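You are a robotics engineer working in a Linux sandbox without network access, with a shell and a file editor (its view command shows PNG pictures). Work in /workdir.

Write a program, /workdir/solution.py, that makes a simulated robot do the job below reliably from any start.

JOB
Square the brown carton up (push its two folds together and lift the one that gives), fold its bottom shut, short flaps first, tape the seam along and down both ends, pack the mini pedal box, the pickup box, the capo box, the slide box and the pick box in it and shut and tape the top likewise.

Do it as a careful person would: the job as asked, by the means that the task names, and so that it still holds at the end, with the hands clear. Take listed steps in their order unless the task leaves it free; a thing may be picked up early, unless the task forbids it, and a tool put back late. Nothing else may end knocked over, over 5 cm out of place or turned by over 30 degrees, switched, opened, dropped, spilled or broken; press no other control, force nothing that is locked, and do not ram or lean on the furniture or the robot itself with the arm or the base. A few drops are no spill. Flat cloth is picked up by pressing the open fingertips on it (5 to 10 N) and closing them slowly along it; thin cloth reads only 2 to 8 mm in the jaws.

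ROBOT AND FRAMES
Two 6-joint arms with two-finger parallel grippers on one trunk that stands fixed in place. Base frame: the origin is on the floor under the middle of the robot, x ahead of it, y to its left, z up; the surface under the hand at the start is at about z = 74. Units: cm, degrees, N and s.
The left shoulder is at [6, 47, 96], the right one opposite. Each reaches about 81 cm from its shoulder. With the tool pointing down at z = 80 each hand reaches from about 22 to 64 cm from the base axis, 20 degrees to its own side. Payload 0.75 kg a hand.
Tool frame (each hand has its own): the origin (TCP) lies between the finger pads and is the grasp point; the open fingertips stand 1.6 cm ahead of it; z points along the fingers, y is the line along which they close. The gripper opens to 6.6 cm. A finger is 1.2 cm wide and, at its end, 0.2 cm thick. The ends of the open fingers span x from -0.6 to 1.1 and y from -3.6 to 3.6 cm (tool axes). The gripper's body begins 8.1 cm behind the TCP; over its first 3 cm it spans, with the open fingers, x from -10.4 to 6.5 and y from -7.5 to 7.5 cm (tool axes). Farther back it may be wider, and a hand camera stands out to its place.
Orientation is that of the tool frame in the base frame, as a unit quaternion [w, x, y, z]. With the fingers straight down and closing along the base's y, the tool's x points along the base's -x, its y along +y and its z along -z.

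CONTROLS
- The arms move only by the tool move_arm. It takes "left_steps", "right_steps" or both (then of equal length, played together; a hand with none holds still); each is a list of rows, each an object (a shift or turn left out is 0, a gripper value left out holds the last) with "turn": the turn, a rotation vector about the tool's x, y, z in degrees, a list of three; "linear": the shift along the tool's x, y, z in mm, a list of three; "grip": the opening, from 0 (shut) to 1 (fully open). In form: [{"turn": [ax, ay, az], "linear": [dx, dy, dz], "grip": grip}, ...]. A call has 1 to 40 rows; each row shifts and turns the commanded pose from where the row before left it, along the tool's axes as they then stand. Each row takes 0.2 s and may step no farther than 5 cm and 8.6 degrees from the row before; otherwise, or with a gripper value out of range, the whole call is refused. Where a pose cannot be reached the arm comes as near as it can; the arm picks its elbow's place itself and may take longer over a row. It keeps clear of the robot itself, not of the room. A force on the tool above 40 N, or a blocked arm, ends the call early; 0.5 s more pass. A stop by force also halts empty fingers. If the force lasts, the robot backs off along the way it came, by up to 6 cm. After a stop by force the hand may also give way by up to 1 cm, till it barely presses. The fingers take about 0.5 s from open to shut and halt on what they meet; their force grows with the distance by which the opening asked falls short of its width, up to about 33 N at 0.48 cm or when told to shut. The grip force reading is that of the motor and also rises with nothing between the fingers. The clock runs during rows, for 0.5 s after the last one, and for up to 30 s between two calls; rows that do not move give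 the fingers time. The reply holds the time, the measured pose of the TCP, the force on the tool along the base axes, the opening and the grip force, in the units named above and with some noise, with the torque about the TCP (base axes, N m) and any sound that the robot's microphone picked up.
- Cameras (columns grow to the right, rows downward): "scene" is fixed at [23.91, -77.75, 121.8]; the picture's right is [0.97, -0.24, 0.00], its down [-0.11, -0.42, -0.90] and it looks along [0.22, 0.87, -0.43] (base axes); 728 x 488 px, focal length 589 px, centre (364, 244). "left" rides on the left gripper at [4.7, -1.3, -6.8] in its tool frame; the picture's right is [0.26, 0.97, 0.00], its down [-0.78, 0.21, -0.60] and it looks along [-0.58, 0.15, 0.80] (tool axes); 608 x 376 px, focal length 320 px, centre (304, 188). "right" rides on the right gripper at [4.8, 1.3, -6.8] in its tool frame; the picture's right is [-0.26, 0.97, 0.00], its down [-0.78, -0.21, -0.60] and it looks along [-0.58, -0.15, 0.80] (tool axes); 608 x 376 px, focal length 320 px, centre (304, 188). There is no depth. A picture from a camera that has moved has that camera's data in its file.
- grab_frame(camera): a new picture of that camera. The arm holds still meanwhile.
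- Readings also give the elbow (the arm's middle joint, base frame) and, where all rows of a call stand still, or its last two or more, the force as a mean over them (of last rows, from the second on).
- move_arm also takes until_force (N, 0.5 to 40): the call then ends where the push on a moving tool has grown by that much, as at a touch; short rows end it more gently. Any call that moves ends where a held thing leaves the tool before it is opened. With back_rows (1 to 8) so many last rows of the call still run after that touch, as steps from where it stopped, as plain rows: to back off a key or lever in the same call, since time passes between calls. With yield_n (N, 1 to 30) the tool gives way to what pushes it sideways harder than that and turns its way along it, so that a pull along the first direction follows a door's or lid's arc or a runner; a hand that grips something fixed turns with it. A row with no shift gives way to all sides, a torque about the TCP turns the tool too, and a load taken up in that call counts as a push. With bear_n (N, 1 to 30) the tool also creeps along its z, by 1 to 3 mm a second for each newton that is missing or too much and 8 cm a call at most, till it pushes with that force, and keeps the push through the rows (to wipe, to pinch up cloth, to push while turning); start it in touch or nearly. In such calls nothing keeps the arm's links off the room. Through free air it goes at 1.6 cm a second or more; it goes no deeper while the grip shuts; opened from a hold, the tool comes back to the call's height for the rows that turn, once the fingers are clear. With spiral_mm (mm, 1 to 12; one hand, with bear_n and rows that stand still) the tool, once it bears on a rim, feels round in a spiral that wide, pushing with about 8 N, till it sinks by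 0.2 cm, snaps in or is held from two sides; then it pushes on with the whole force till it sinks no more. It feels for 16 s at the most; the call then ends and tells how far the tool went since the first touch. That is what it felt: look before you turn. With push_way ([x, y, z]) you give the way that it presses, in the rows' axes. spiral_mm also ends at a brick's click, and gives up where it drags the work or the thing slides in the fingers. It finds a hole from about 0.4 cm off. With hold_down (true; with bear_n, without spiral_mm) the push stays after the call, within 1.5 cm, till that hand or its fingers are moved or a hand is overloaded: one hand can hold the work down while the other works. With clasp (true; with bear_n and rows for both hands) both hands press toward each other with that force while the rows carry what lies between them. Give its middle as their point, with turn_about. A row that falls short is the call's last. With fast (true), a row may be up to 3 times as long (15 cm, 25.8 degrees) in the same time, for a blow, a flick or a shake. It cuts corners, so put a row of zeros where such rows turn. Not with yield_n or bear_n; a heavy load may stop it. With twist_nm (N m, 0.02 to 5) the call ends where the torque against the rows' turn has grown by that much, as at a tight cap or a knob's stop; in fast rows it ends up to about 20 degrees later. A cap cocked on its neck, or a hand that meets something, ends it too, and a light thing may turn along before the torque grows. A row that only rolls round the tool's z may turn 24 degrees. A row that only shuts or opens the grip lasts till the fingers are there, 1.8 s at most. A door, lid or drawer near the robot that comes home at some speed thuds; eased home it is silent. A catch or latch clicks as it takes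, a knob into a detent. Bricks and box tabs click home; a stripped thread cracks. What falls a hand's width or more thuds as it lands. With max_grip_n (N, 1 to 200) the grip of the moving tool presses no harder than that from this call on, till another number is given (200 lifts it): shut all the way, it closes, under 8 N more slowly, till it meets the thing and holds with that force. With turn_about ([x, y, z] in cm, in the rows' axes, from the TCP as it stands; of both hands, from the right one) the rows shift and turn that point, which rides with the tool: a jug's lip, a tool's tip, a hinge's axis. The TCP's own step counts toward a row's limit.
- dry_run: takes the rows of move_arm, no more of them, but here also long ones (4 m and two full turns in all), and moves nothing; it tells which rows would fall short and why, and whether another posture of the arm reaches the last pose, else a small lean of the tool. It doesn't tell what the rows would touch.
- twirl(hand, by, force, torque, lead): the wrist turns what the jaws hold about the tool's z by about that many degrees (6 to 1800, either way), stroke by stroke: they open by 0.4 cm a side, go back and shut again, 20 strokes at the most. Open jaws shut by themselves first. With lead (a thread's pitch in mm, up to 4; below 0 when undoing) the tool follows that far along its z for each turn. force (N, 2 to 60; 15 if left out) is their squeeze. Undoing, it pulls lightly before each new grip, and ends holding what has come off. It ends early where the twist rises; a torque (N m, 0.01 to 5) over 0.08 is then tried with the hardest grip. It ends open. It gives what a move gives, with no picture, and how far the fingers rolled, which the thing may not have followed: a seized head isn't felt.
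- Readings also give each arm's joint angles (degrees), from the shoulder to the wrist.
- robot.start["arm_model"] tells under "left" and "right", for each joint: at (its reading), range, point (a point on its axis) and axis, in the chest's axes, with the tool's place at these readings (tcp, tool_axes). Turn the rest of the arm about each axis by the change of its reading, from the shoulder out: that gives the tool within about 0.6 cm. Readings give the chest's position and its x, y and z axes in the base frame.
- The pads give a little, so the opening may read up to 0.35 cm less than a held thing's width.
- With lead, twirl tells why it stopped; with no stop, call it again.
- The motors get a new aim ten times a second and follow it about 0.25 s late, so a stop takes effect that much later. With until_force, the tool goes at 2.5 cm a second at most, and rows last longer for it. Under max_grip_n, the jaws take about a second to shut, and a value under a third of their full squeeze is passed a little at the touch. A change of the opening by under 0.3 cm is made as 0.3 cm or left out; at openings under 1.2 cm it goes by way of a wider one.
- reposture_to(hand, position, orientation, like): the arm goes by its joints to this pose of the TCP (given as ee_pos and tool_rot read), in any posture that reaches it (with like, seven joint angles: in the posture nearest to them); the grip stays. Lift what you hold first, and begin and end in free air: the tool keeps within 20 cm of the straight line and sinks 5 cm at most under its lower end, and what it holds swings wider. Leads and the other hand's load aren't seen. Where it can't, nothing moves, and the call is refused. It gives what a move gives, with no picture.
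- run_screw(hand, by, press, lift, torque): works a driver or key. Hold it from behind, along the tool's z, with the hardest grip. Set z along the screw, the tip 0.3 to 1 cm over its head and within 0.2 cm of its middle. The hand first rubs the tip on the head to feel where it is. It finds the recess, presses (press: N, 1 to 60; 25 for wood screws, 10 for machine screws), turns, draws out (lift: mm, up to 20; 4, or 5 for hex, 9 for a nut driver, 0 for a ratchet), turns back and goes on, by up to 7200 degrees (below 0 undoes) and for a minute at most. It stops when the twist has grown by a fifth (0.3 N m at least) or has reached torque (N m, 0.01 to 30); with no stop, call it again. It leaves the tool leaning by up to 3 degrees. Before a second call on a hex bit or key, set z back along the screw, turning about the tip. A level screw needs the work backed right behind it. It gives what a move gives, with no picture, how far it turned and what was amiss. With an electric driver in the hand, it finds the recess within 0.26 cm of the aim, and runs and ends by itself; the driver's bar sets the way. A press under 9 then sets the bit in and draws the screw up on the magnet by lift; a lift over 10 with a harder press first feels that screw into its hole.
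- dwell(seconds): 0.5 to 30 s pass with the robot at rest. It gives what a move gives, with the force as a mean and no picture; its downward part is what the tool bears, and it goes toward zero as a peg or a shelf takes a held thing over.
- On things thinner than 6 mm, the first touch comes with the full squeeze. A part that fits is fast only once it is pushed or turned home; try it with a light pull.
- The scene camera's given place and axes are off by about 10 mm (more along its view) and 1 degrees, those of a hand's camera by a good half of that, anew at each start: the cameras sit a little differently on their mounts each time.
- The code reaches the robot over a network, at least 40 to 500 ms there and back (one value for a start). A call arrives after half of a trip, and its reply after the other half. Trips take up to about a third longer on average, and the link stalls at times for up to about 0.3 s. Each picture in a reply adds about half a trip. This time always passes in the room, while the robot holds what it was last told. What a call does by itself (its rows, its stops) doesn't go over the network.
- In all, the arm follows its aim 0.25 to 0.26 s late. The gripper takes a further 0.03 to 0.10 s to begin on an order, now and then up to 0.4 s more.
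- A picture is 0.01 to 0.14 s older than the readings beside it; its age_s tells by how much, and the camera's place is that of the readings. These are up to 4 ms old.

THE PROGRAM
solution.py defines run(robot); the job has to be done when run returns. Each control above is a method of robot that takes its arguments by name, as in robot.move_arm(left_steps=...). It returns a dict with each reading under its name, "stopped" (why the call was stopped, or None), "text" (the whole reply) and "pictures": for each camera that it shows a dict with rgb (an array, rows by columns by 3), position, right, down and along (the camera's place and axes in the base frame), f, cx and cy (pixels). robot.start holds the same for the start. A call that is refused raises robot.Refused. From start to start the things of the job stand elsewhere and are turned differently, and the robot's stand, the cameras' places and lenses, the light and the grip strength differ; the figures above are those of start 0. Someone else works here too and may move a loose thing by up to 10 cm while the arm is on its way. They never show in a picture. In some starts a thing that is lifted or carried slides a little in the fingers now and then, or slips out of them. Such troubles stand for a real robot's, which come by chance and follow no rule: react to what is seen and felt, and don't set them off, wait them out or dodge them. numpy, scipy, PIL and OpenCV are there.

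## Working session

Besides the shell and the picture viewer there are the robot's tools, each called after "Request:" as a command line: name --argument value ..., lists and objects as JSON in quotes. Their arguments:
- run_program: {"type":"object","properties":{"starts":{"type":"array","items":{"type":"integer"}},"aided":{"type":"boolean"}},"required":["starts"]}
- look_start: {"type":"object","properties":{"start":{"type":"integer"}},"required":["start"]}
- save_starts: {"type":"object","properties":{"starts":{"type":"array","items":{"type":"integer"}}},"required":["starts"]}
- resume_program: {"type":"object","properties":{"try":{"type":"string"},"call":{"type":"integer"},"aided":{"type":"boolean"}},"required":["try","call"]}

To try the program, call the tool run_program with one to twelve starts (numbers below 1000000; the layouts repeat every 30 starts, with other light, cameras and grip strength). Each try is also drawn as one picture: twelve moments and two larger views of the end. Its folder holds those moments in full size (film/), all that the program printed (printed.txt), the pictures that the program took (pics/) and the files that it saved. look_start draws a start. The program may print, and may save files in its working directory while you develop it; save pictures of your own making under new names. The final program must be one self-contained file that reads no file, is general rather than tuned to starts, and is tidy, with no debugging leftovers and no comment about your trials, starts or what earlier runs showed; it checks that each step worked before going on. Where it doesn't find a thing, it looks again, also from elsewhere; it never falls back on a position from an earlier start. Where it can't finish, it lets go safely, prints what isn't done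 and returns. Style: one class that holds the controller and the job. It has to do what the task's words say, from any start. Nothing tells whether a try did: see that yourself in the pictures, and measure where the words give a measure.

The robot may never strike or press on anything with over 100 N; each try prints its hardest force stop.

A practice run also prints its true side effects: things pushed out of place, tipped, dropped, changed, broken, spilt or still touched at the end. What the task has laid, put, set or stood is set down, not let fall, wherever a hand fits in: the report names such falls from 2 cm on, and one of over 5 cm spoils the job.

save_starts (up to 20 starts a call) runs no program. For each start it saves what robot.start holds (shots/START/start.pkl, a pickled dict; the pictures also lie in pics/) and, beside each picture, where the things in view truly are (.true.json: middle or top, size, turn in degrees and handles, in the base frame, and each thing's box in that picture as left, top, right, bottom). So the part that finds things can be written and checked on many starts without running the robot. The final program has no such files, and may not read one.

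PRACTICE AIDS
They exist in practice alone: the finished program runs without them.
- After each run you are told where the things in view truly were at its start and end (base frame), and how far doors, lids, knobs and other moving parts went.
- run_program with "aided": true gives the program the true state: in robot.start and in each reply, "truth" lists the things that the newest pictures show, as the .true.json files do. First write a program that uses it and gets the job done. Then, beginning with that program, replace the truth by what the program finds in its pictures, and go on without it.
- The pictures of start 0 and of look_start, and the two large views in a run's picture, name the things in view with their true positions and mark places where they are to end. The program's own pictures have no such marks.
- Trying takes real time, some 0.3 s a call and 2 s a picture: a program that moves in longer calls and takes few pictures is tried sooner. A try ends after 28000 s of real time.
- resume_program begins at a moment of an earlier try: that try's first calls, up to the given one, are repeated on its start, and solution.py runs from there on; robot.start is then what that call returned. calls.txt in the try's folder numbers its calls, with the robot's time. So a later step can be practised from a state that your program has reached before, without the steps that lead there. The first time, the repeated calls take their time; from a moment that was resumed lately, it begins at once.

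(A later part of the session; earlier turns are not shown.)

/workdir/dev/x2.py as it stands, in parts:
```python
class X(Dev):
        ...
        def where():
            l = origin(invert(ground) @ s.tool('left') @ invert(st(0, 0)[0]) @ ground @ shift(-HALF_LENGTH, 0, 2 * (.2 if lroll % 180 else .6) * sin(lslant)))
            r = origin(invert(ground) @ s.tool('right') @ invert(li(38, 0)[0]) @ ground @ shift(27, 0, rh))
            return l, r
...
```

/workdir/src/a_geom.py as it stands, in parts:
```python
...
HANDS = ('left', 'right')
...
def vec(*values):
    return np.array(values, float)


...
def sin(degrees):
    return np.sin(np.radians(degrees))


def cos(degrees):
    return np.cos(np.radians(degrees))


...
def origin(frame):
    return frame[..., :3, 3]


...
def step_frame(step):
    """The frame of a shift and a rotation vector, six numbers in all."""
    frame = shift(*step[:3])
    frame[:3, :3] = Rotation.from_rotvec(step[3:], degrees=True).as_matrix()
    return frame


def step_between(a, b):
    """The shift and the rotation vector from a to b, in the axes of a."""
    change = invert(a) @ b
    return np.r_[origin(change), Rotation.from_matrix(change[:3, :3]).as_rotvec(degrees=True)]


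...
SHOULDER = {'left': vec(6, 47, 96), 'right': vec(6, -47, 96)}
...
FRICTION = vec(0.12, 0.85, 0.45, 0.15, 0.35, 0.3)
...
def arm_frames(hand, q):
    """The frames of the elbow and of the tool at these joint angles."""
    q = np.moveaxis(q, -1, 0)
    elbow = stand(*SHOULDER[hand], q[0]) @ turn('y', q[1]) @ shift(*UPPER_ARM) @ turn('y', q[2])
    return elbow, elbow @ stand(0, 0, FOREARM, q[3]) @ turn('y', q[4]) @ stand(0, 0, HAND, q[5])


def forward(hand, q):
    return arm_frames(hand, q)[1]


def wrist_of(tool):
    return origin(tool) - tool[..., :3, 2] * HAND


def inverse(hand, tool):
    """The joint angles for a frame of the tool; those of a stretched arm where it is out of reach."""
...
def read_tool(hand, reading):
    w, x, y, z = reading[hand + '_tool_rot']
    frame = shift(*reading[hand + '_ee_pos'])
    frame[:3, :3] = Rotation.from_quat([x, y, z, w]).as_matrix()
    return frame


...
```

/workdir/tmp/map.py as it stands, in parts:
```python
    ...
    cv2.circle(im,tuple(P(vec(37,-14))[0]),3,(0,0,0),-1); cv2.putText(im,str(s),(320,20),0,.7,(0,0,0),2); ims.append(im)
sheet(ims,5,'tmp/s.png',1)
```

Request:
run_program --starts '[3,12,18,26]' --aided true

```text
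start 3: the program crashed; ended at 122 s after 60 calls; force stops 0; side effects: order carton is still touched; order carton back is still touched; picture: runs/048_start3/film.png
truly, at the start (base frame, cm): brown carton middle [46.4, -13.6, 74.2], turned -95.0 degrees; mini pedal box middle [57.1, 21.0, 76.6], turned -179.0 degrees; brown carton inside top [42.0, -13.2, 82.3], turned -95.0 degrees; pickup box middle [43.1, 20.8, 76.0], turned -179.0 degrees; capo box middle [59.9, 30.2, 75.6], turned 179.0 degrees; slide box middle [49.1, 30.1, 76.0], turned 179.0 degrees; pick box middle [39.3, 29.9, 75.4], turned -178.0 degrees; brown carton left bottom flap middle [38.0, -9.8, 74.8], turned to 0.0 degrees (shut 90.0, open 0.0); brown carton front bottom flap middle [37.3, -12.7, 74.2], turned to 0.0 degrees (shut 90.0, open 0.0); brown carton left wall middle [46.7, -10.6, 74.8], turned to 2.0 degrees (shut 90.0, open 0.0); blue order tray middle [49.8, 25.5, 74.6], turned 91.0 degrees; brown carton back bottom flap middle [35.9, -28.7, 75.1], turned to 0.0 degrees (shut 90.0, open 0.0); brown carton right bottom flap middle [36.0, -31.7, 74.5], turned to -0.0 degrees (shut 90.0, open 0.0); brown carton back wall middle [45.0, -29.5, 75.1], turned to 178.0 degrees (shut 90.0, open 0.0); brown carton left top flap middle [55.4, -11.3, 74.8], turned to 0.0 degrees (shut 90.0, open 0.0); brown carton front top flap middle [55.5, -14.4, 74.2], turned to 0.0 degrees (shut 90.0, open 0.0)
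truly, at the end (base frame, cm): brown carton middle [38.8, -10.2, 74.3], turned -91.0 degrees; mini pedal box middle [57.1, 21.0, 76.6], turned -179.0 degrees; brown carton inside top [34.4, -10.0, 82.5], turned -91.0 degrees; pickup box middle [43.1, 20.8, 76.0], turned -179.0 degrees; capo box middle [59.9, 30.2, 75.6], turned 179.0 degrees; slide box middle [49.1, 30.1, 76.0], turned 179.0 degrees; pick box middle [39.3, 29.9, 75.4], turned -178.0 degrees; brown carton right wall middle [38.5, -28.3, 78.4], turned to 27.9 degrees (shut 90.0, open 0.0); brown carton left wall middle [38.9, -6.1, 78.4], turned to 27.9 degrees (shut 90.0, open 0.0); brown carton back wall middle [38.5, -24.2, 82.4], turned to 152.1 degrees (shut 90.0, open 0.0); brown carton right top flap middle [47.2, -28.4, 78.3], turned to -0.0 degrees (shut 90.0, open 0.0); brown carton left top flap middle [47.7, -6.3, 78.4], turned to 0.0 degrees (shut 90.0, open 0.0); brown carton right bottom flap middle [29.7, -28.1, 78.3], turned to -0.0 degrees (shut 90.0, open 0.0); brown carton back top flap middle [47.7, -24.4, 82.4], turned to 0.0 degrees (shut 90.0, open 0.0); brown carton left bottom flap middle [30.2, -5.9, 78.4], turned to 0.0 degrees (shut 90.0, open 0.0); brown carton back bottom flap middle [29.4, -24.0, 82.4], turned to 0.0 degrees (shut 90.0, open 0.0)
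truly, parts that move: brown carton left bottom flap turns from 90 (shut) to 0 (open) degrees: 0 at the start, 0 to 0 on the way, 0 at the end; brown carton front bottom flap turns from 90 (shut) to 0 (open) degrees: 0 at the start, 0 to 0.1 on the way, 0.1 at the end; brown carton left wall turns from 90 (shut) to 0 (open) degrees: 2 at the start, 2 to 27.9 on the way, 27.9 at the end; brown carton back bottom flap turns from 90 (shut) to 0 (open) degrees: 0 at the start, 0 to 0 on the way, 0 at the end; brown carton right bottom flap turns from 90 (shut) to 0 (open) degrees: -0 at the start, -0 to -0 on the way, -0 at the end; brown carton back wall turns from 90 (shut) to 0 (open) degrees: 178 at the start, 152.1 to 178 on the way, 152.1 at the end; brown carton left top flap turns from 90 (shut) to 0 (open) degrees: 0 at the start, 0 to 0 on the way, 0 at the end; brown carton front top flap turns from 90 (shut) to 0 (open) degrees: 0 at the start, 0 to 0 on the way, 0 at the end
   pts 433 top err 0.00 ground (46.4,-13.6,74.0,-95) gun (45.7,-46.8,76.9,-8) rel (33.2,2.2,2.9,87)
room:26@60 place:34@73 trials:46@96 end 122
Traceback (most recent call last):
numpy._core._exceptions._UFuncOutputCastingError: Cannot cast ufunc 'multiply' output from dtype('float64') to dtype('bool') with casting rule 'same_kind'

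During handling of the above exception, another exception occurred:

Traceback (most recent call last):
  File "solution.py", line 1445, in run
    def run(robot): practise(robot, X)
                    ~~~~~~~~^^^^^^^^^^
  File "solution.py", line 1423, in practise
    j.step = name; step()
                   ~~~~^^
  File "solution.py", line 1435, in trials
    try: s.square_up(h, 1.1, False)
         ~~~~~~~~~~~^^^^^^^^^^^^^^^
  File "solution.py", line 1018, in square_up
    self.note('opened', opened)
    ~~~~~~~~~^^^^^^^^^^^^^^^^^^
  File "solution.py", line 1381, in note
    print('  ', s.robot.n, *[np.round(x, 2) if not isinstance(x, str) else x for x in a], 'e', *err.values(), 'F', *[[round(x) for x in s.reading[h + '_wrist_force']] for h in HANDS],
                             ~~~~~~~~^^^^^^
numpy._core._exceptions._UFuncOutputCastingError: Cannot cast ufunc 'multiply' output from dtype('float64') to dtype('bool') with casting rule 'same_kind'

start 12: the program crashed; ended at 101 s after 53 calls; force stops 0; side effects: order carton is still touched; order carton right is still touched; order carton back is still touched; order carton left is still touched; picture: runs/048_start12/film.png
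truly, at the start (base frame, cm): brown carton middle [42.4, -23.2, 74.2], turned -91.0 degrees; mini pedal box middle [54.3, 17.9, 76.6], turned -114.0 degrees; brown carton inside top [37.9, -23.1, 82.3], turned -91.0 degrees; pickup box middle [48.6, 5.1, 76.0], turned -114.0 degrees; capo box middle [47.2, 24.4, 75.6], turned -116.0 degrees; slide box middle [42.8, 14.6, 76.0], turned -116.0 degrees; pick box middle [38.7, 5.6, 75.4], turned -113.0 degrees; blue order tray middle [47.2, 13.2, 74.6], turned 156.0 degrees; brown carton left bottom flap middle [33.7, -20.0, 74.8], turned to 0.0 degrees (shut 90.0, open 0.0); brown carton front bottom flap middle [33.3, -23.0, 74.2], turned to 0.0 degrees (shut 90.0, open 0.0); brown carton left wall middle [42.5, -20.2, 74.8], turned to 2.0 degrees (shut 90.0, open 0.0); brown carton back bottom flap middle [33.0, -39.0, 75.1], turned to 0.0 degrees (shut 90.0, open 0.0); brown carton back wall middle [42.1, -39.2, 75.1], turned to 178.0 degrees (shut 90.0, open 0.0); brown carton left top flap middle [51.2, -20.3, 74.8], turned to 0.0 degrees (shut 90.0, open 0.0); brown carton front top flap middle [51.5, -23.3, 74.2], turned to 0.0 degrees (shut 90.0, open 0.0); brown carton right bottom flap middle [33.3, -42.0, 74.5], turned to -0.0 degrees (shut 90.0, open 0.0)
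truly, at the end (base frame, cm): brown carton middle [35.0, -24.5, 74.2], turned -87.0 degrees; mini pedal box middle [54.3, 17.9, 76.6], turned -114.0 degrees; brown carton inside top [30.6, -24.8, 82.3], turned -87.0 degrees; pickup box middle [48.6, 5.1, 76.0], turned -114.0 degrees; capo box middle [47.2, 24.4, 75.6], turned -116.0 degrees; slide box middle [42.8, 14.6, 76.0], turned -116.0 degrees; pick box middle [38.7, 5.6, 75.4], turned -113.0 degrees; brown carton right wall middle [36.1, -42.5, 78.2], turned to 30.2 degrees (shut 90.0, open 0.0); brown carton left wall middle [34.8, -20.4, 78.6], turned to 30.2 degrees (shut 90.0, open 0.0); brown carton back wall middle [35.8, -38.3, 82.6], turned to 149.8 degrees (shut 90.0, open 0.0); brown carton right top flap middle [44.8, -42.0, 78.2], turned to -0.0 degrees (shut 90.0, open 0.0); brown carton left top flap middle [43.5, -19.8, 78.6], turned to 0.0 degrees (shut 90.0, open 0.0); brown carton right bottom flap middle [27.3, -43.0, 78.2], turned to -0.0 degrees (shut 90.0, open 0.0); brown carton back top flap middle [44.9, -37.8, 82.6], turned to 0.0 degrees (shut 90.0, open 0.0); brown carton left bottom flap middle [26.0, -20.9, 78.6], turned to 0.0 degrees (shut 90.0, open 0.0); brown carton back bottom flap middle [26.7, -38.9, 82.6], turned to 0.0 degrees (shut 90.0, open 0.0)
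truly, parts that move: brown carton left bottom flap turns from 90 (shut) to 0 (open) degrees: 0 at the start, 0 to 0 on the way, 0 at the end; brown carton front bottom flap turns from 90 (shut) to 0 (open) degrees: 0 at the start, 0 to 0.1 on the way, 0.1 at the end; brown carton left wall turns from 90 (shut) to 0 (open) degrees: 2 at the start, 2 to 30.2 on the way, 30.2 at the end; brown carton back bottom flap turns from 90 (shut) to 0 (open) degrees: 0 at the start, 0 to 0 on the way, 0 at the end; brown carton back wall turns from 90 (shut) to 0 (open) degrees: 178 at the start, 149.8 to 178 on the way, 149.8 at the end; brown carton left top flap turns from 90 (shut) to 0 (open) degrees: 0 at the start, 0 to 0 on the way, 0 at the end; brown carton front top flap turns from 90 (shut) to 0 (open) degrees: 0 at the start, 0 to 0.1 on the way, 0.1 at the end; brown carton right bottom flap turns from 90 (shut) to 0 (open) degrees: -0 at the start, -0 to -0 on the way, -0 at the end
   pts 579 top err 0.01 ground (42.4,-23.2,74.0,-91) gun (41.5,-63.0,76.9,0) rel (39.8,-0.2,2.9,91)
room:26@55 place:27@57 trials:39@78 end 101
Traceback (most recent call last):
numpy._core._exceptions._UFuncOutputCastingError: Cannot cast ufunc 'multiply' output from dtype('float64') to dtype('bool') with casting rule 'same_kind'

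During handling of the above exception, another exception occurred:

Traceback (most recent call last):
  File "solution.py", line 1445, in run
    def run(robot): practise(robot, X)
                    ~~~~~~~~^^^^^^^^^^
  File "solution.py", line 1423, in practise
    j.step = name; step()
                   ~~~~^^
  File "solution.py", line 1435, in trials
    try: s.square_up(h, 1.1, False)
         ~~~~~~~~~~~^^^^^^^^^^^^^^^
  File "solution.py", line 1018, in square_up
    self.note('opened', opened)
    ~~~~~~~~~^^^^^^^^^^^^^^^^^^
  File "solution.py", line 1381, in note
    print('  ', s.robot.n, *[np.round(x, 2) if not isinstance(x, str) else x for x in a], 'e', *err.values(), 'F', *[[round(x) for x in s.reading[h + '_wrist_force']] for h in HANDS],
                             ~~~~~~~~^^^^^^
numpy._core._exceptions._UFuncOutputCastingError: Cannot cast ufunc 'multiply' output from dtype('float64') to dtype('bool') with casting rule 'same_kind'

start 18: the program ran to its end; ended at 78 s after 39 calls; force stops 1, the hardest at 46 N; side effects: order carton left is still touched; picture: runs/048_start18/film.png
truly, at the start (base frame, cm): mini pedal box middle [41.1, -1.5, 76.6], turned 124.0 degrees; brown carton inside top [27.5, -29.3, 82.3], turned -107.0 degrees; pickup box middle [33.3, 10.1, 76.0], turned 124.0 degrees; capo box middle [50.4, 1.1, 75.6], turned 122.0 degrees; slide box middle [44.4, 10.1, 76.0], turned 122.0 degrees; pick box middle [38.9, 18.3, 75.4], turned 125.0 degrees; brown carton left wall middle [32.6, -27.7, 74.8], turned to 2.0 degrees (shut 90.0, open 0.0); brown carton left top flap middle [41.0, -30.2, 74.8], turned to 0.0 degrees (shut 90.0, open 0.0); brown carton left bottom flap middle [24.2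, -25.2, 74.8], turned to 0.0 degrees (shut 90.0, open 0.0); brown carton front top flap middle [40.5, -33.2, 74.2], turned to 0.0 degrees (shut 90.0, open 0.0); brown carton front bottom flap middle [23.0, -28.0, 74.2], turned to 0.0 degrees (shut 90.0, open 0.0); brown carton back wall middle [27.1, -45.9, 75.1], turned to 178.0 degrees (shut 90.0, open 0.0); brown carton back top flap middle [35.8, -48.5, 75.1], turned to 0.0 degrees (shut 90.0, open 0.0); brown carton back bottom flap middle [18.3, -43.3, 75.1], turned to 0.0 degrees (shut 90.0, open 0.0); brown carton right wall middle [26.2, -48.8, 74.5], turned to 2.0 degrees (shut 90.0, open 0.0); brown carton right top flap middle [34.6, -51.3, 74.5], turned to -0.0 degrees (shut 90.0, open 0.0)
truly, at the end (base frame, cm): brown carton middle [31.7, -30.6, 74.2], turned -107.0 degrees; mini pedal box middle [41.1, -1.5, 76.6], turned 124.0 degrees; brown carton inside top [27.5, -29.3, 82.3], turned -107.0 degrees; pickup box middle [33.3, 10.1, 76.0], turned 124.0 degrees; capo box middle [50.4, 1.1, 75.6], turned 122.0 degrees; slide box middle [44.4, 10.1, 76.0], turned 122.0 degrees; pick box middle [38.9, 18.3, 75.4], turned 125.0 degrees; brown carton left wall middle [32.6, -27.7, 74.8], turned to 2.0 degrees (shut 90.0, open 0.0); brown carton front bottom flap middle [23.0, -27.9, 74.2], turned to 0.1 degrees (shut 90.0, open 0.0); brown carton left bottom flap middle [24.2, -25.2, 74.8], turned to 0.0 degrees (shut 90.0, open 0.0); brown carton front top flap middle [40.5, -33.2, 74.2], turned to 0.1 degrees (shut 90.0, open 0.0); brown carton left top flap middle [41.0, -30.2, 74.8], turned to 0.0 degrees (shut 90.0, open 0.0); brown carton back wall middle [27.1, -45.9, 75.1], turned to 178.0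 degrees (shut 90.0, open 0.0); brown carton back bottom flap middle [18.4, -43.3, 75.1], turned to 0.0 degrees (shut 90.0, open 0.0); brown carton right wall middle [26.2, -48.8, 74.4], turned to 2.0 degrees (shut 90.0, open 0.0); brown carton back top flap middle [35.8, -48.5, 75.1], turned to 0.0 degrees (shut 90.0, open 0.0)
truly, parts that move: brown carton left wall turns from 90 (shut) to 0 (open) degrees: 2 at the start, 2 to 2 on the way, 2 at the end; brown carton left top flap turns from 90 (shut) to 0 (open) degrees: 0 at the start, 0 to 0 on the way, 0 at the end; brown carton left bottom flap turns from 90 (shut) to 0 (open) degrees: 0 at the start, 0 to 0 on the way, 0 at the end; brown carton front top flap turns from 90 (shut) to 0 (open) degrees: 0 at the start, 0 to 0.1 on the way, 0.1 at the end; brown carton front bottom flap turns from 90 (shut) to 0 (open) degrees: 0 at the start, 0 to 0.1 on the way, 0.1 at the end; brown carton back wall turns from 90 (shut) to 0 (open) degrees: 178 at the start, 178 to 178 on the way, 178 at the end; brown carton back top flap turns from 90 (shut) to 0 (open) degrees: 0 at the start, 0 to 0 on the way, 0 at the end; brown carton back bottom flap turns from 90 (shut) to 0 (open) degrees: 0 at the start, 0 to 0 on the way, 0 at the end
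   pts 407 top err 0.00 ground (31.7,-30.6,74.0,-107) gun (37.5,-67.2,76.9,0) rel (33.4,16.1,2.9,107)
  STOP 39 stopped in row 8 (right hand): the force on the tool passed its limit at 46 N (the readings are from after the stop); the commanded pose is now the me
TROUBLE in place stopped in row 8 (right hand): the force on the tool passed its limit at 46 N (the readings are from after the stop); the commanded pose is now the measured one 961
room:28@57 place:36@68 end 78

start 26: the program crashed; ended at 142 s after 82 calls; force stops 0; side effects: order carton is still touched; order carton right is still touched; picture: runs/048_start26/film.png
truly, at the start (base frame, cm): mini pedal box middle [48.7, 33.0, 76.6], turned -19.0 degrees; brown carton inside top [31.8, -11.7, 82.3], turned -71.0 degrees; pickup box middle [62.0, 28.4, 76.0], turned -19.0 degrees; capo box middle [42.9, 25.2, 75.6], turned -21.0 degrees; slide box middle [53.1, 21.7, 76.0], turned -21.0 degrees; pick box middle [62.3, 18.5, 75.4], turned -18.0 degrees; brown carton left wall middle [35.0, -7.4, 74.8], turned to 2.0 degrees (shut 90.0, open 0.0); brown carton back wall middle [41.1, -25.4, 75.1], turned to 178.0 degrees (shut 90.0, open 0.0); brown carton front top flap middle [44.7, -7.4, 74.2], turned to 0.0 degrees (shut 90.0, open 0.0); brown carton left top flap middle [43.3, -4.6, 74.8], turned to 0.0 degrees (shut 90.0, open 0.0); brown carton back top flap middle [49.7, -22.5, 75.1], turned to 0.0 degrees (shut 90.0, open 0.0); brown carton front bottom flap middle [27.3, -13.2, 74.2], turned to 0.0 degrees (shut 90.0, open 0.0); brown carton left bottom flap middle [26.7, -10.2, 74.8], turned to 0.0 degrees (shut 90.0, open 0.0); brown carton right wall middle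 [42.1, -28.3, 74.5], turned to 2.0 degrees (shut 90.0, open 0.0); brown carton back bottom flap middle [32.4, -28.3, 75.1], turned to 0.0 degrees (shut 90.0, open 0.0); brown carton right top flap middle [50.3, -25.5, 74.5], turned to -0.0 degrees (shut 90.0, open 0.0)
truly, at the end (base frame, cm): brown carton middle [37.5, -10.1, 76.3], turned -77.0 degrees; mini pedal box middle [48.7, 33.0, 76.6], turned -19.0 degrees; brown carton inside top [32.8, -9.5, 84.4], turned -77.0 degrees; pickup box middle [62.0, 28.4, 76.0], turned -19.0 degrees; capo box middle [42.9, 25.2, 75.6], turned -21.0 degrees; slide box middle [53.1, 21.7, 76.0], turned -21.0 degrees; pick box middle [62.3, 18.5, 75.4], turned -18.0 degrees; brown carton right wall middle [41.7, -28.2, 80.4], turned to 2.0 degrees (shut 90.0, open 0.0); brown carton left wall middle [36.8, -7.1, 76.4], turned to 2.0 degrees (shut 90.0, open 0.0); brown carton back wall middle [41.0, -25.2, 80.4], turned to 178.0 degrees (shut 90.0, open 0.0); brown carton right top flap middle [50.3, -26.2, 80.4], turned to -0.0 degrees (shut 90.0, open 0.0); brown carton right bottom flap middle [33.2, -30.2, 80.4], turned to 0.0 degrees (shut 90.0, open 0.0); brown carton left top flap middle [45.3, -5.1, 76.4], turned to 0.0 degrees (shut 90.0, open 0.0); brown carton left bottom flap middle [28.3, -9.1, 76.4], turned to 0.0 degrees (shut 90.0, open 0.0); brown carton back top flap middle [49.9, -23.1, 80.4], turned to 0.0 degrees (shut 90.0, open 0.0); brown carton back bottom flap middle [32.1, -27.2, 80.4], turned to 0.0 degrees (shut 90.0, open 0.0)
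truly, parts that move: brown carton left wall turns from 90 (shut) to 0 (open) degrees: 2 at the start, 2 to 2 on the way, 2 at the end; brown carton back wall turns from 90 (shut) to 0 (open) degrees: 178 at the start, 178 to 178 on the way, 178 at the end; brown carton front top flap turns from 90 (shut) to 0 (open) degrees: 0 at the start, 0 to 0.1 on the way, 0.1 at the end; brown carton left top flap turns from 90 (shut) to 0 (open) degrees: 0 at the start, 0 to 0 on the way, 0 at the end; brown carton back top flap turns from 90 (shut) to 0 (open) degrees: 0 at the start, 0 to 0 on the way, 0 at the end; brown carton front bottom flap turns from 90 (shut) to 0 (open) degrees: 0 at the start, 0 to 0.1 on the way, 0.1 at the end; brown carton left bottom flap turns from 90 (shut) to 0 (open) degrees: 0 at the start, 0 to 0 on the way, 0 at the end; brown carton right wall turns from 90 (shut) to 0 (open) degrees: 2 at the start, 2 to 2 on the way, 2 at the end
   pts 424 top err -0.01 ground (36.0,-10.3,74.0,-71) gun (42.3,-42.8,76.9,3) rel (32.8,-4.4,2.9,74)
room:26@52 place:34@65 trials:68@119 end 142
Traceback (most recent call last):
numpy._core._exceptions._UFuncOutputCastingError: Cannot cast ufunc 'multiply' output from dtype('float64') to dtype('bool') with casting rule 'same_kind'

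During handling of the above exception, another exception occurred:

Traceback (most recent call last):
  File "solution.py", line 1445, in run
    def run(robot): practise(robot, X)
                    ~~~~~~~~^^^^^^^^^^
  File "solution.py", line 1423, in practise
    j.step = name; step()
                   ~~~~^^
  File "solution.py", line 1435, in trials
    try: s.square_up(h, 1.1, False)
         ~~~~~~~~~~~^^^^^^^^^^^^^^^
  File "solution.py", line 1018, in square_up
    self.note('opened', opened)
    ~~~~~~~~~^^^^^^^^^^^^^^^^^^
  File "solution.py", line 1381, in note
    print('  ', s.robot.n, *[np.round(x, 2) if not isinstance(x, str) else x for x in a], 'e', *err.values(), 'F', *[[round(x) for x in s.reading[h + '_wrist_force']] for h in HANDS],
                             ~~~~~~~~^^^^^^
numpy._core._exceptions._UFuncOutputCastingError: Cannot cast ufunc 'multiply' output from dtype('float64') to dtype('bool') with casting rule 'same_kind'
```

```bash
cd /workdir; for f in runs/048_start{3,12}/log.txt; do echo $f; grep -v settle $f | cut -c1-190; done
```

```text
runs/048_start3/log.txt
   30 handle 2.23 e [0.1, 0.1, 0.1] [0.0, -0.0, -0.1] F [4, -5, 2] [1, 0, 7] (45.7,-21.3,74.6,-95) up0.00 sh2 U[0, 0, 0, 0] L[0, 0, 0, 0]
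   38 press right e [0.1, 0.2, -0.0] [0.1, 0.1, 0.6] F [8, -3, 4] [0, 0, 15] (45.7,-21.2,74.6,-95) up-0.00 sh2 U[0, 0, 0, 0] L[0, 0, 0, 0]
   40 slid e [0.1, 0.3, -0.0] [0.8, 0.1, 0.8] F [6, -3, 3] [12, 7, 4] (38.8,-18.9,74.6,-92) up-0.00 sh2 U[0, 0, 0, 0] L[0, 0, 0, 0]
   carton (38.6,-18.9,74.6,-91) up-0.00 sh2 U[0, 0, 0, 0] L[0, 0, 0, 0]
   carton (38.6,-18.9,74.6,-91) up-0.00 sh2 U[0, 0, 0, 0] L[0, 0, 0, 0]
   48 TRIAL 0 e [0.4, -0.0, -0.5] [0.1, -0.1, 0.5] F [-7, 8, -1] [-4, -8, -2] (38.6,-18.9,74.6,-91) up-0.00 sh2 U[0, 0, 0, 0] L[0, 0, 0, 0]
58 edges [-10.64, 0.15] [27.02, 0.93]
59 edges [-10.96, 0.14] [24.89, 8.39]
runs/048_start12/log.txt
   31 press right e [0.0, 0.2, 0.3] [0.2, 0.1, 0.8] F [6, -2, 3] [-2, -4, 20] (42.3,-31.1,74.6,-91) up-0.00 sh2 U[0, 0, 0, 0] L[0, 0, 0, 0]
   33 slid e [0.0, 0.2, 0.3] [1.1, 0.5, 0.9] F [6, -2, 3] [14, 6, 4] (35.5,-32.4,74.6,-87) up-0.00 sh2 U[0, 0, 0, 0] L[0, 0, 0, 0]
   carton (35.3,-32.5,74.6,-86) up-0.00 sh2 U[0, 0, 0, 0] L[0, 0, 0, 0]
   carton (35.3,-32.5,74.6,-86) up-0.00 sh2 U[0, 0, 0, 0] L[0, 0, 0, 0]
   41 TRIAL 0 e [0.1, 0.1, -1.2] [0.0, -0.1, 0.1] F [-4, 16, -2] [1, 0, 5] (35.3,-32.5,74.6,-86) up-0.00 sh2 U[0, 0, 0, 0] L[0, 0, 0, 0]
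51 edges [-10.33, 0.3] [27.17, 1.14]
52 edges [-10.59, 0.2] [24.86, 8.54]
```

```bash
cd /workdir; sed -i 's/np.round(x, 2) if not isinstance(x, str) else x for x in a\]/np.round(x * 1.0, 2) if not isinstance(x, str) else x for x in a]/' dev/harness.py
cut -c1-170 runs/048_start26/log.txt; cut -c1-170 runs/048_start18/log.txt
cat > tmp/fr.py <<'EOF'
import sys,pickle,glob
exec(open('/workdir/src/a_geom.py').read()); np.set_printoptions(precision=2,suppress=True,linewidth=200)
from scipy.optimize import least_squares
def jac(h,q):
    T=forward(h,q); J=np.zeros((6,6))
    for k in range(6):
        d=np.zeros(6); d[k]=.01; s=step_between(T,forward(h,q+d))/.01
        J[:3,k]=T[:3,:3]@s[:3]/100*180/np.pi; J[3:,k]=T[:3,:3]@s[3:]
    return J
def load(run,h):
    st,mv,err=pickle.load(open(run+'/moves.pkl','rb')); P=np.eye(4); L=[]
    for n,name,k,o in mv:
        if o.get('stopped'): break
        Ps=[]
        for r in k.get(h+'_steps',[]): P=P@step_frame(np.r_[vec(*r['linear'])/10,r['turn']]); Ps.append(P)
        q=inverse(h,read_tool(h,o)); tau=jac(h,q).T@np.r_[o[h+'_wrist_force'],o[h+'_ft_torque']]
        L.append((n,P,q,tau,Ps))
    return st,L
if __name__=='__main__':
  for run in sorted(glob.glob('runs/048*')):
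    for h in HANDS:
        st,L=load(run,h); C=read_tool(h,st); P=np.array([x[1] for x in L]); q=np.array([x[2] for x in L]); tau=np.array([x[3] for x in L])
        def res(p): return (inverse(h,C@step_frame(p[:6])@P)-q+tau*p[6:12]-p[12:])
        r=least_squares(lambda p: np.r_[res(p).ravel(),p[12:]*.3],np.zeros(18),loss='soft_l1',f_scale=.1)
        print(run[-7:],h[0],len(L),'C0',r.x[:6],'deg/Nm',r.x[6:12],'off',r.x[12:],'rms',res(r.x).std(0))
EOF
python3 tmp/fr.py
```

```text
   30 handle 2.17 e [-0.1, 0.0, -0.1] [0.1, -0.1, -0.3] F [4, -6, 1] [-1, 1, 6] (38.5,-17.9,74.6,-71) up0.00 sh2 U[0, 0, 0, 0] L[0, 0, 0, 0]
   38 press right e [0.1, 0.3, 0.3] [-0.0, 0.2, 0.8] F [5, -1, 1] [-2, -2, 20] (38.5,-17.8,74.6,-71) up-0.00 sh2 U[0, 0, 0, 0] L[0, 0, 0, 0]
   40 slid e [0.1, 0.3, 0.3] [-0.2, 0.6, 0.8] F [5, -1, 0] [-10, -6, 12] (38.8,-18.1,74.6,-73) up0.00 sh2 U[0, 0, 0, 0] L[0, 0, 0, 0]
   carton (38.8,-18.4,74.6,-74) up0.00 sh2 U[0, 0, 0, 0] L[0, 0, 0, 0]
   49 press right e [-0.5, 0.1, -0.0] [-0.1, -0.1, 0.8] F [8, -3, 2] [-2, -2, 22] (38.8,-18.3,74.6,-74) up-0.00 sh2 U[0, 0, 0, 0] L[0, 0, 0, 0]
   51 slid e [-0.6, 0.1, -0.0] [0.0, 0.1, 0.8] F [6, -2, 2] [-11, -11, 19] (39.1,-17.9,74.6,-76) up0.00 sh2 U[0, 0, 0, 0] L[0, 0, 0, 0]
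   carton (39.1,-17.9,74.6,-77) up0.00 sh2 U[0, 0, 0, 0] L[0, 0, 0, 0]
   60 press right e [-0.3, 0.2, 0.0] [0.1, -0.1, 0.8] F [8, -2, 3] [-2, -1, 20] (39.2,-17.8,74.6,-76) up-0.00 sh2 U[0, 0, 0, 0] L[0, 0, 0, 0]
   62 slid e [-0.3, 0.2, 0.0] [0.4, 0.3, 0.9] F [7, -2, 2] [6, 6, 9] (39.2,-17.8,74.6,-77) up-0.00 sh2 U[0, 0, 0, 0] L[0, 0, 0, 0]
   carton (39.2,-17.8,74.6,-77) up0.00 sh2 U[0, 0, 0, 0] L[0, 0, 0, 0]
   carton (39.2,-17.8,74.6,-77) up0.00 sh2 U[0, 0, 0, 0] L[0, 0, 0, 0]
   70 TRIAL 0 e [0.4, 0.2, -0.6] [-0.3, -0.0, 0.3] F [-7, 10, 0] [-4, -7, -1] (39.2,-17.8,74.6,-77) up0.00 sh2 U[0, 0, 0, 0] L[0, 0, 0, 0]
74 settle [-0.02, -0.07, -0.05] [-0.18, 0.02, -0.07]
75 settle [-0.19, -0.05, -0.08] [0.18, -0.02, 0.1]
76 settle [0.16, -0.03, 0.05] [-0.26, 0.09, -0.16]
77 settle [0.05, 0.07, -0.11] [0.13, -0.09, 0.15]
80 edges [-10.32, 0.26] [27.6, 0.72]
81 edges [-10.7, 0.27] [26.38, 8.23]
   32 handle 2.17 e [-0.1, 0.3, 0.0] [-0.0, 0.1, -0.2] F [3, -6, 1] [-1, 0, 4] (29.4,-38.2,74.6,-107) up-0.00 sh2 U[0, 0, 0, 0] L[0, 0, 0, 0]
start12 l 28 C0 [-0.11 -0.16 -1.09  1.2  -0.75  0.07] deg/Nm [0.04 0.38 0.17 0.09 0.01 0.02] off [-0.   -1.26 -0.65 -0.18 -0.02  0.13] rms [0.16 0.65 0.29 0.32 0.26 0.31]
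start12 r 28 C0 [ 0.06 -0.12 -0.36 -0.75 -0.52  0.08] deg/Nm [ 0.16  0.26  0.11  0.35 -0.03  3.31] off [-0.   -0.39  0.08  0.3  -0.46 -0.16] rms [0.27 0.72 0.27 0.32 0.4  0.2 ]
start18 l 19 C0 [-0.25  0.03 -0.83 -0.53 -1.21  0.21] deg/Nm [ 0.06  0.32  0.04 -0.3  -0.01  4.28] off [ 0.   -1.4  -0.73  0.    0.19 -0.02] rms [0.15 0.43 0.33 0.28 0.18 0.09]
start18 r 19 C0 [ 0.04  0.07 -0.47 -0.62 -0.67 -0.07] deg/Nm [0.03 0.35 0.17 0.45 0.01 0.92] off [ 0.   -0.39 -0.06  0.12 -0.15 -0.03] rms [0.2  0.68 0.25 0.3  0.33 0.31]
start26 l 46 C0 [-0.04  0.01 -0.71  0.45 -1.04  0.15] deg/Nm [0.11 0.34 0.08 0.37 0.05 1.3 ] off [ 0.   -1.33 -0.48  0.15 -0.02  0.11] rms [0.18 0.58 0.31 0.28 0.25 0.27]
start26 r 46 C0 [-0.07  0.1  -0.83 -0.98 -0.74 -0.04] deg/Nm [0.31 0.18 0.14 0.44 0.03 3.09] off [-0.   -0.36 -0.26  0.34 -0.15 -0.23] rms [0.2  0.69 0.29 0.27 0.45 0.23]
_start3 l 34 C0 [-0.11  0.   -0.98  0.67 -1.32  0.05] deg/Nm [ 0.06  0.72  0.09 -0.04  0.05 -0.48] off [-0.   -1.35 -0.52  0.1  -0.03 -0.04] rms [0.2  0.59 0.23 0.33 0.29 0.31]
_start3 r 34 C0 [-0.08  0.01 -0.93 -0.96 -0.7   0.1 ] deg/Nm [0.24 0.38 0.16 0.27 0.01 1.65] off [-0.   -0.79 -0.27  0.05  0.08  0.03] rms [0.24 0.79 0.19 0.3  0.34 0.3 ]
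```

```bash
cd /workdir; cat > tmp/fr2.py <<'EOF'
exec(open('/workdir/tmp/fr.py').read().split("if __name__")[0])
import matplotlib; matplotlib.use('Agg'); import matplotlib.pyplot as plt
fig,ax=plt.subplots(4,6,figsize=(18,11))
for row,(run,h) in enumerate([(r,h) for r in ('runs/048_start26','runs/048_start3') for h in HANDS]):
    st,L=load(run,h); C=read_tool(h,st); P=np.array([x[1] for x in L]); q=np.array([x[2] for x in L]); tau=np.array([x[3] for x in L])
    qc=inverse(h,C@P); dq=qc-q; mv=np.vstack([np.zeros(6),np.diff(q,axis=0)]); sg=np.zeros_like(mv)
    for i in range(1,len(q)): sg[i]=np.where(abs(mv[i])>.2,np.sign(mv[i]),sg[i-1])
    for k in range(6): ax[row,k].scatter(tau[:,k],dq[:,k],c=sg[:,k],cmap='coolwarm',s=14); ax[row,k].set_title(f'{run[-7:]} {h} q{k+1}')
plt.tight_layout(); plt.savefig('tmp/s.png',dpi=70)
EOF
python3 tmp/fr2.py
```

```text
Traceback (most recent call last):
  File "/workdir/tmp/fr2.py", line 2, in <module>
    import matplotlib; matplotlib.use('Agg'); import matplotlib.pyplot as plt
    ^^^^^^^^^^^^^^^^^
ModuleNotFoundError: No module named 'matplotlib'
```

View /workdir/tmp/s.png

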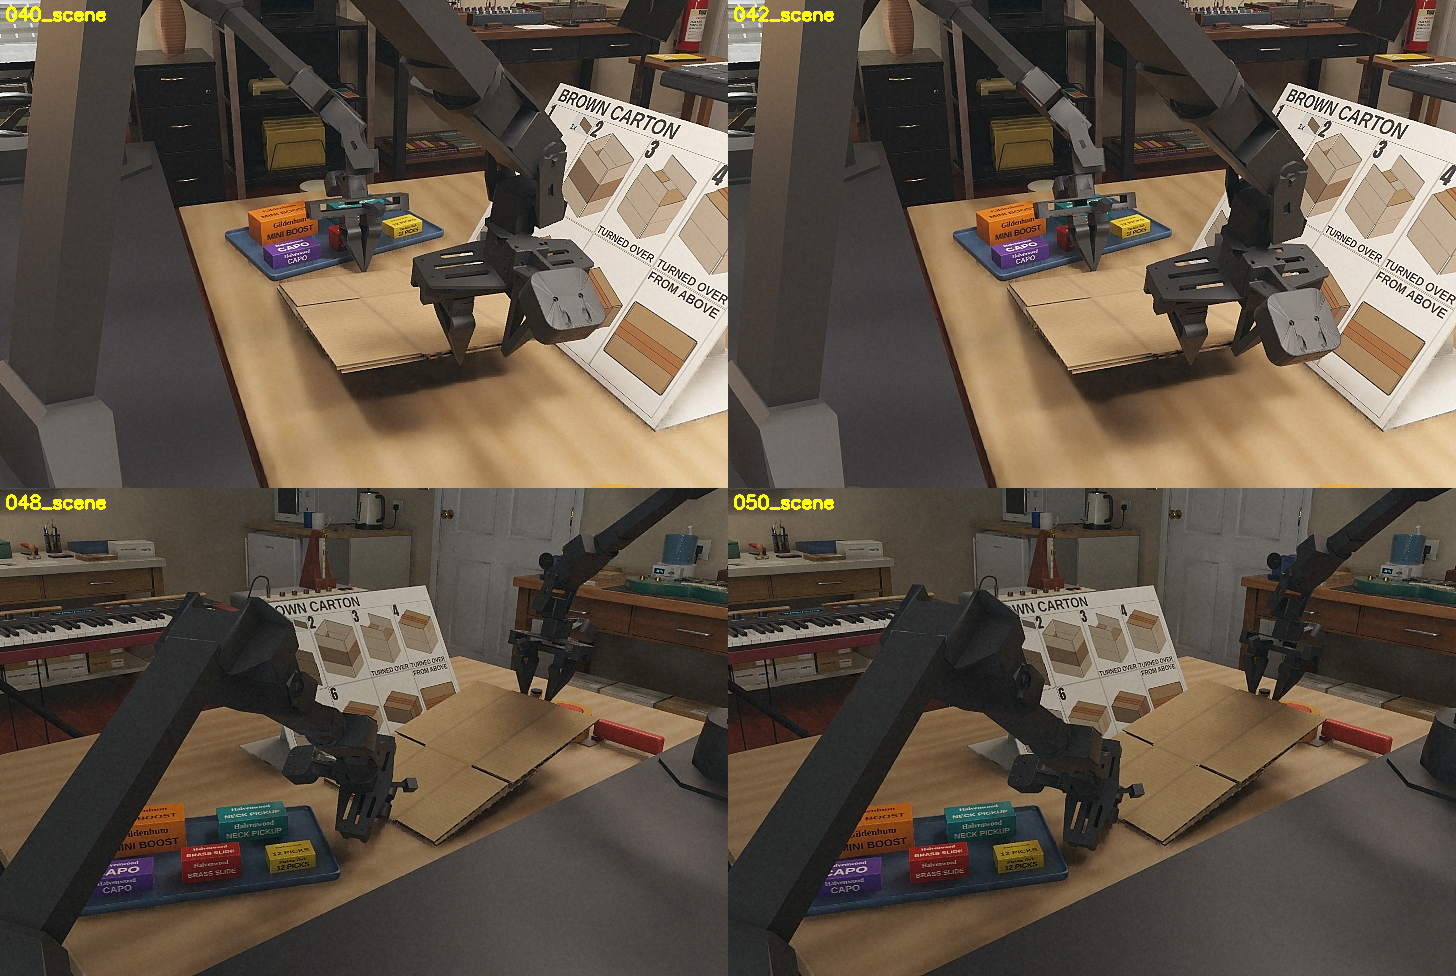

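```bash
cd /workdir; cat > tmp/plot.py <<'EOF'
import cv2, numpy as np
def panel(x,y,c=None,title='',w=250,h=200):
    im=np.full((h,w,3),255,np.uint8); x=np.asarray(x,float); y=np.asarray(y,float)
    x0,x1,y0,y1=x.min(),x.max()+1e-9,y.min(),y.max()+1e-9
    X=lambda v:int(10+(v-x0)/(x1-x0)*(w-20)); Y=lambda v:int(h-10-(v-y0)/(y1-y0)*(h-40))
    cv2.line(im,(0,Y(0)),(w,Y(0)),(200,200,200)); cv2.line(im,(X(0),28),(X(0),h),(200,200,200))
    for i in range(len(x)):
        k=0 if c is None else c[i]; cv2.circle(im,(X(x[i]),Y(y[i])),2,(0,0,220) if k>0 else (220,0,0) if k<0 else (0,0,0),-1)
    cv2.putText(im,title,(3,11),0,.4,(0,0,0)); cv2.putText(im,f'x {x0:.2f}..{x1:.2f} y {y0:.2f}..{y1:.2f}',(3,24),0,.4,(0,0,0)); cv2.rectangle(im,(0,0),(w-1,h-1),(0,0,0)); return im
def save(rows): cv2.imwrite('/workdir/tmp/s.png',np.vstack([np.hstack(r) for r in rows]))
EOF
cat > tmp/fr2.py <<'EOF'
exec(open('/workdir/tmp/fr.py').read().split("if __name__")[0]); exec(open('/workdir/tmp/plot.py').read())
R=[]
for row,(run,h) in enumerate([(r,h) for r in ('runs/048_start26','runs/048_start3') for h in HANDS]):
    st,L=load(run,h); C=read_tool(h,st); P=np.array([x[1] for x in L]); q=np.array([x[2] for x in L]); tau=np.array([x[3] for x in L])
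    qc=inverse(h,C@P); dq=qc-q; mv=np.vstack([np.zeros(6),np.diff(q,axis=0)]); sg=np.zeros_like(mv)
    for i in range(1,len(q)): sg[i]=np.where(abs(mv[i])>.2,np.sign(mv[i]),sg[i-1])
    R.append([panel(tau[:,k],dq[:,k],sg[:,k],f'{run[-7:]} {h} q{k+1}') for k in range(6)])
save(R)
EOF
python3 tmp/fr2.py
```

```text
(no output)
```

View /workdir/tmp/s.png

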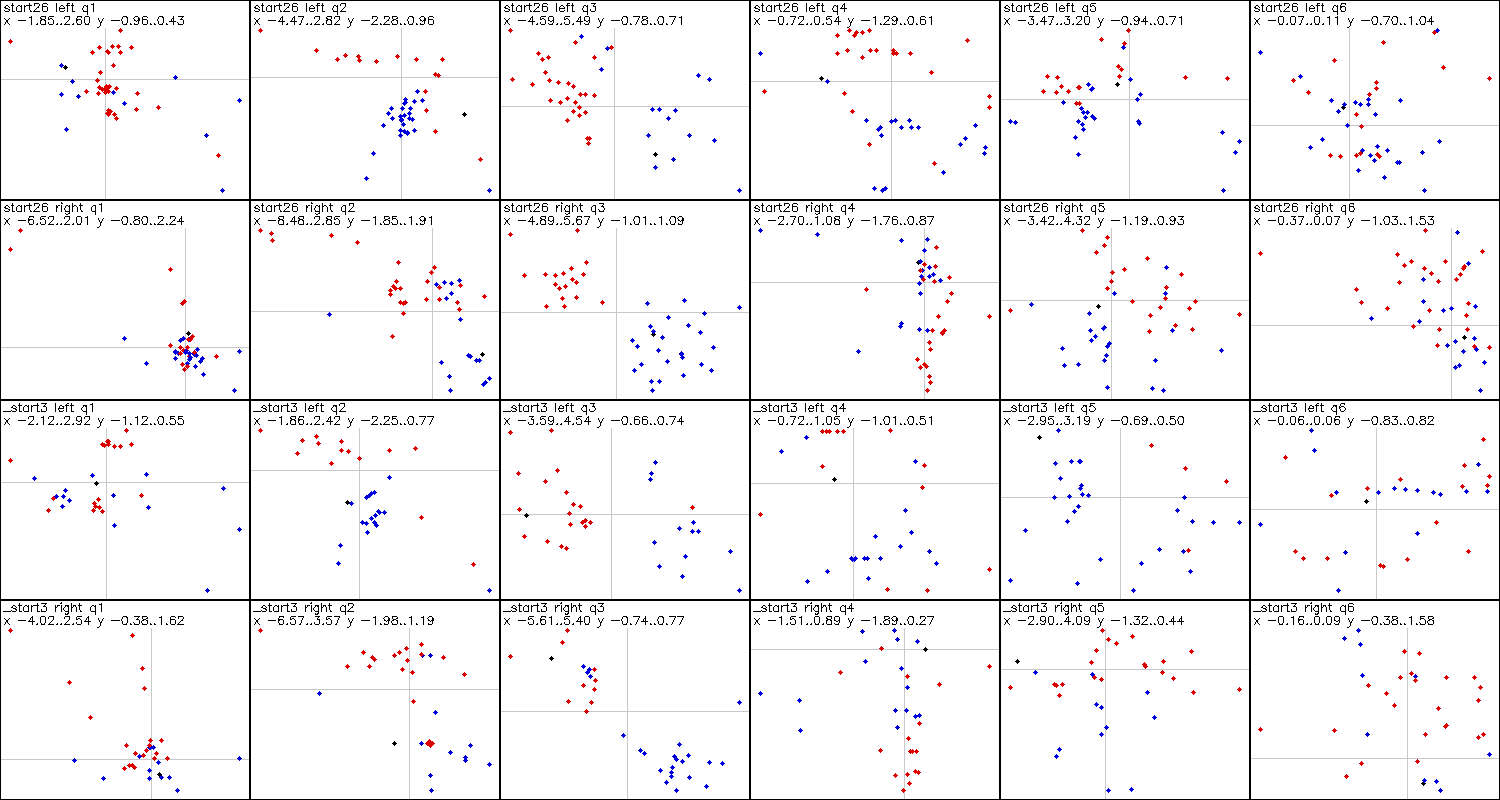

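```bash
cd /workdir; cat > tmp/fr3.py <<'EOF'
exec(open('/workdir/tmp/fr.py').read().split("if __name__")[0]); exec(open('/workdir/tmp/plot.py').read())
def grav(h,q):
    el,T=arm_frames(h,q); d=np.stack([cos(q[...,0]),sin(q[...,0]),0*q[...,0]],-1); w=wrist_of(T); e=origin(el); S=SHOULDER[h]
    return [((e-S)*d).sum(-1)/30,((w-e)*d).sum(-1)/30,(T[...,:3,2]*d).sum(-1)]
R=[]
for run in sorted(glob.glob('runs/048*')):
  for h in HANDS:
    st,L=load(run,h); C=read_tool(h,st); bad=[int(l.split()[0]) for l in open(run+'/log.txt') if len(l.split())>1 and l.split()[1] in('press','slid','handle','edges')]
    P=np.array([p for x in L for p in x[4]]); idx=np.cumsum([len(x[4]) for x in L])-1; q=np.array([x[2] for x in L]); use=np.array([len(x[4])>0 and all(abs(x[0]-b)>1 for b in bad) for x in L])
    def sim(p):
        qc=inverse(h,C@step_frame(p[:6])@P); g=grav(h,qc); t=qc.copy(); t[:,1]+=p[12]*g[0]+p[13]*g[1]+p[16]; t[:,2]+=p[14]*g[1]+p[15]*g[2]+p[17]
        cur=inverse(h,C); out=[]
        for x in t: cur=np.clip(cur,x-p[6:12],x+p[6:12]); out.append(cur)
        return (np.array(out)[idx]-q)[use]
    p0=np.r_[np.zeros(6),FRICTION,np.zeros(6)]
    r=least_squares(lambda p: np.r_[sim(p).ravel(),p[12:]*.05],p0,loss='soft_l1',f_scale=.1); e=sim(r.x)
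    print(run[-7:],h[0],use.sum(),'C0',r.x[:6],'F',r.x[6:12],'g',r.x[12:],'rms',e.std(0))
    R.append([panel(np.arange(len(e)),e[:,k],None,f'{run[-7:]} {h} q{k+1}',h=130) for k in range(6)])
save(R)
EOF
python3 tmp/fr3.py
```

```text
start12 l 17 C0 [-0.1  -0.14 -1.08  1.07 -0.86  0.05] F [ 0.06  1.17  0.45  0.12  0.19 -0.1 ] g [ 1.29 -0.62  2.65  0.03  0.91 -1.86] rms [0.12 0.1  0.19 0.29 0.22 0.27]
start12 r 15 C0 [ 0.05 -0.07 -0.64 -0.82 -0.64  0.19] F [ 0.16  1.03  0.36 -0.24  0.3  -0.2 ] g [ 0.77  0.84  0.88  0.29  0.08 -0.49] rms [0.19 0.18 0.11 0.19 0.14 0.26]
start18 l 9 C0 [-0.05  0.03 -0.58 -0.47 -0.86  0.08] F [0.2  1.   0.07 0.24 0.13 0.16] g [ 1.24  0.79  2.14 -0.29 -0.2  -1.84] rms [0.09 0.16 0.24 0.21 0.21 0.1 ]
start18 r 14 C0 [ 0.01  0.05 -0.6  -0.48 -0.78  0.02] F [ 0.12  0.8   0.49 -0.07  0.22  0.21] g [ 1.05  0.44  0.77  0.03  0.22 -0.34] rms [0.17 0.19 0.16 0.32 0.25 0.28]
start26 l 21 C0 [-0.01 -0.01 -0.63  0.47 -0.83  0.06] F [0.17 1.13 0.4  0.23 0.28 0.2 ] g [ 1.52  0.15  0.23 -0.31  0.27  0.21] rms [0.12 0.18 0.21 0.25 0.19 0.26]
start26 r 26 C0 [-0.08  0.07 -0.97 -0.83 -0.91  0.06] F [0.14 0.88 0.44 0.12 0.23 0.15] g [ 1.08  0.58  0.65 -0.19  0.14 -0.19] rms [0.15 0.16 0.21 0.21 0.24 0.24]
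_start3 l 17 C0 [-0.12 -0.03 -0.59  0.5  -0.81 -0.01] F [0.15 1.21 0.39 0.21 0.35 0.04] g [ 1.61  0.15  0.25 -0.26 -0.09  0.21] rms [0.08 0.11 0.18 0.32 0.15 0.3 ]
_start3 r 20 C0 [ 0.    0.03 -0.9  -1.   -0.49  0.09] F [ 0.17  0.94  0.41 -0.13  0.27  0.08] g [ 1.01  0.56  0.63  0.08  0.17 -0.34] rms [0.08 0.12 0.12 0.22 0.2  0.29]
```

```bash
cd /workdir; cat > tmp/fr4.py <<'EOF'
exec(open('/workdir/tmp/fr3.py').read().split("R=[]")[0])
D=[]
for run in sorted(glob.glob(sys.argv[1])):
  for h in HANDS:
    st,L=load(run,h); C=read_tool(h,st); bad=[int(l.split()[0]) for l in open(run+'/log.txt') if len(l.split())>1 and l.split()[0].isdigit() and l.split()[1] not in('settle','TRIAL')]
    L=L[:70]
    P=np.array([p for x in L for p in x[4]]); idx=np.cumsum([len(x[4]) for x in L])-1; q=np.array([x[2] for x in L]); use=np.array([len(x[4])>0 and all(abs(x[0]-b)>1 for b in bad) for x in L])
    D.append((run,h,C,P,idx,q,use))
def sim(d,c0,p,k):
    run,h,C,P,idx,q,use=d; qc=inverse(h,C@step_frame(c0)@P); g=grav(h,qc); t=qc.copy()
    l3=g[1]+p[13]*g[2]; l2=g[0]+p[12]*l3
    t[:,1]+=p[8]*l2*k[1]; t[:,2]+=p[9]*l3*k[1]; t[:,4]+=p[10]*g[2]*p[11]
    F=np.tile(p[:6],(len(t),1)); F[:,1]+=p[6]*abs(l2); F[:,2]+=p[7]*abs(l3); F*=k[0]
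    cur=inverse(h,C); out=[]
    for x,f in zip(t,F): cur=np.minimum(np.maximum(cur,x-f),x+f); out.append(cur)
    return (np.array(out)[idx]-q)[use]
p=np.r_[FRICTION,.2,0,1,.4,0,1,.5,.3]; E=[np.r_[0,0,-.7,0,-.8,0,1,1] for d in D]
for it in range(4):
    p=least_squares(lambda p: np.concatenate([sim(d,e[:6],p,e[6:]).ravel() for d,e in zip(D,E)]),p,loss='soft_l1',f_scale=.1,max_nfev=12).x
    E=[least_squares(lambda e: np.r_[sim(d,e[:6],p,e[6:]).ravel(),(e[6:]-1)*.5],e,loss='soft_l1',f_scale=.1,max_nfev=12).x for d,e in zip(D,E)]
print(p)
for d,e in zip(D,E): print(d[0][-7:],d[1][0],e,sim(d,e[:6],p,e[6:]).std(0))
EOF
time python3 tmp/fr4.py 'runs/048*'
```

```text
[ 0.14  0.53  0.44  0.15  0.25  0.15  0.43 -0.03  1.13  0.42  0.05  1.77  0.67  0.12]
start12 l [-0.06 -0.13 -1.11  1.1  -0.92  0.04  0.99  0.96] [0.14 0.14 0.24 0.3  0.21 0.3 ]
start12 r [ 0.03 -0.09 -0.63 -0.72 -0.75  0.13  1.05  0.99] [0.17 0.14 0.17 0.17 0.15 0.21]
start18 l [-0.14  0.05 -0.62 -0.57 -0.9   0.07  0.78  0.89] [0.12 0.19 0.33 0.25 0.22 0.13]
start18 r [-0.02  0.03 -0.58 -0.42 -0.85  0.03  1.02  1.03] [0.15 0.13 0.17 0.3  0.24 0.29]
start26 l [-0.02 -0.02 -0.64  0.48 -0.89  0.06  0.98  1.01] [0.13 0.16 0.22 0.27 0.19 0.26]
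start26 r [-0.1   0.07 -0.94 -0.84 -0.9   0.06  0.95  0.98] [0.15 0.14 0.22 0.21 0.24 0.24]
_start3 l [-0.09 -0.02 -0.7   0.57 -0.95  0.02  0.97  0.9 ] [0.07 0.11 0.2  0.32 0.17 0.3 ]
_start3 r [-0.06  0.02 -0.94 -0.99 -0.64  0.09  0.99  0.94] [0.08 0.08 0.14 0.25 0.19 0.3 ]
real	0m6.823s
user	0m9.345s
sys	0m0.059s
```

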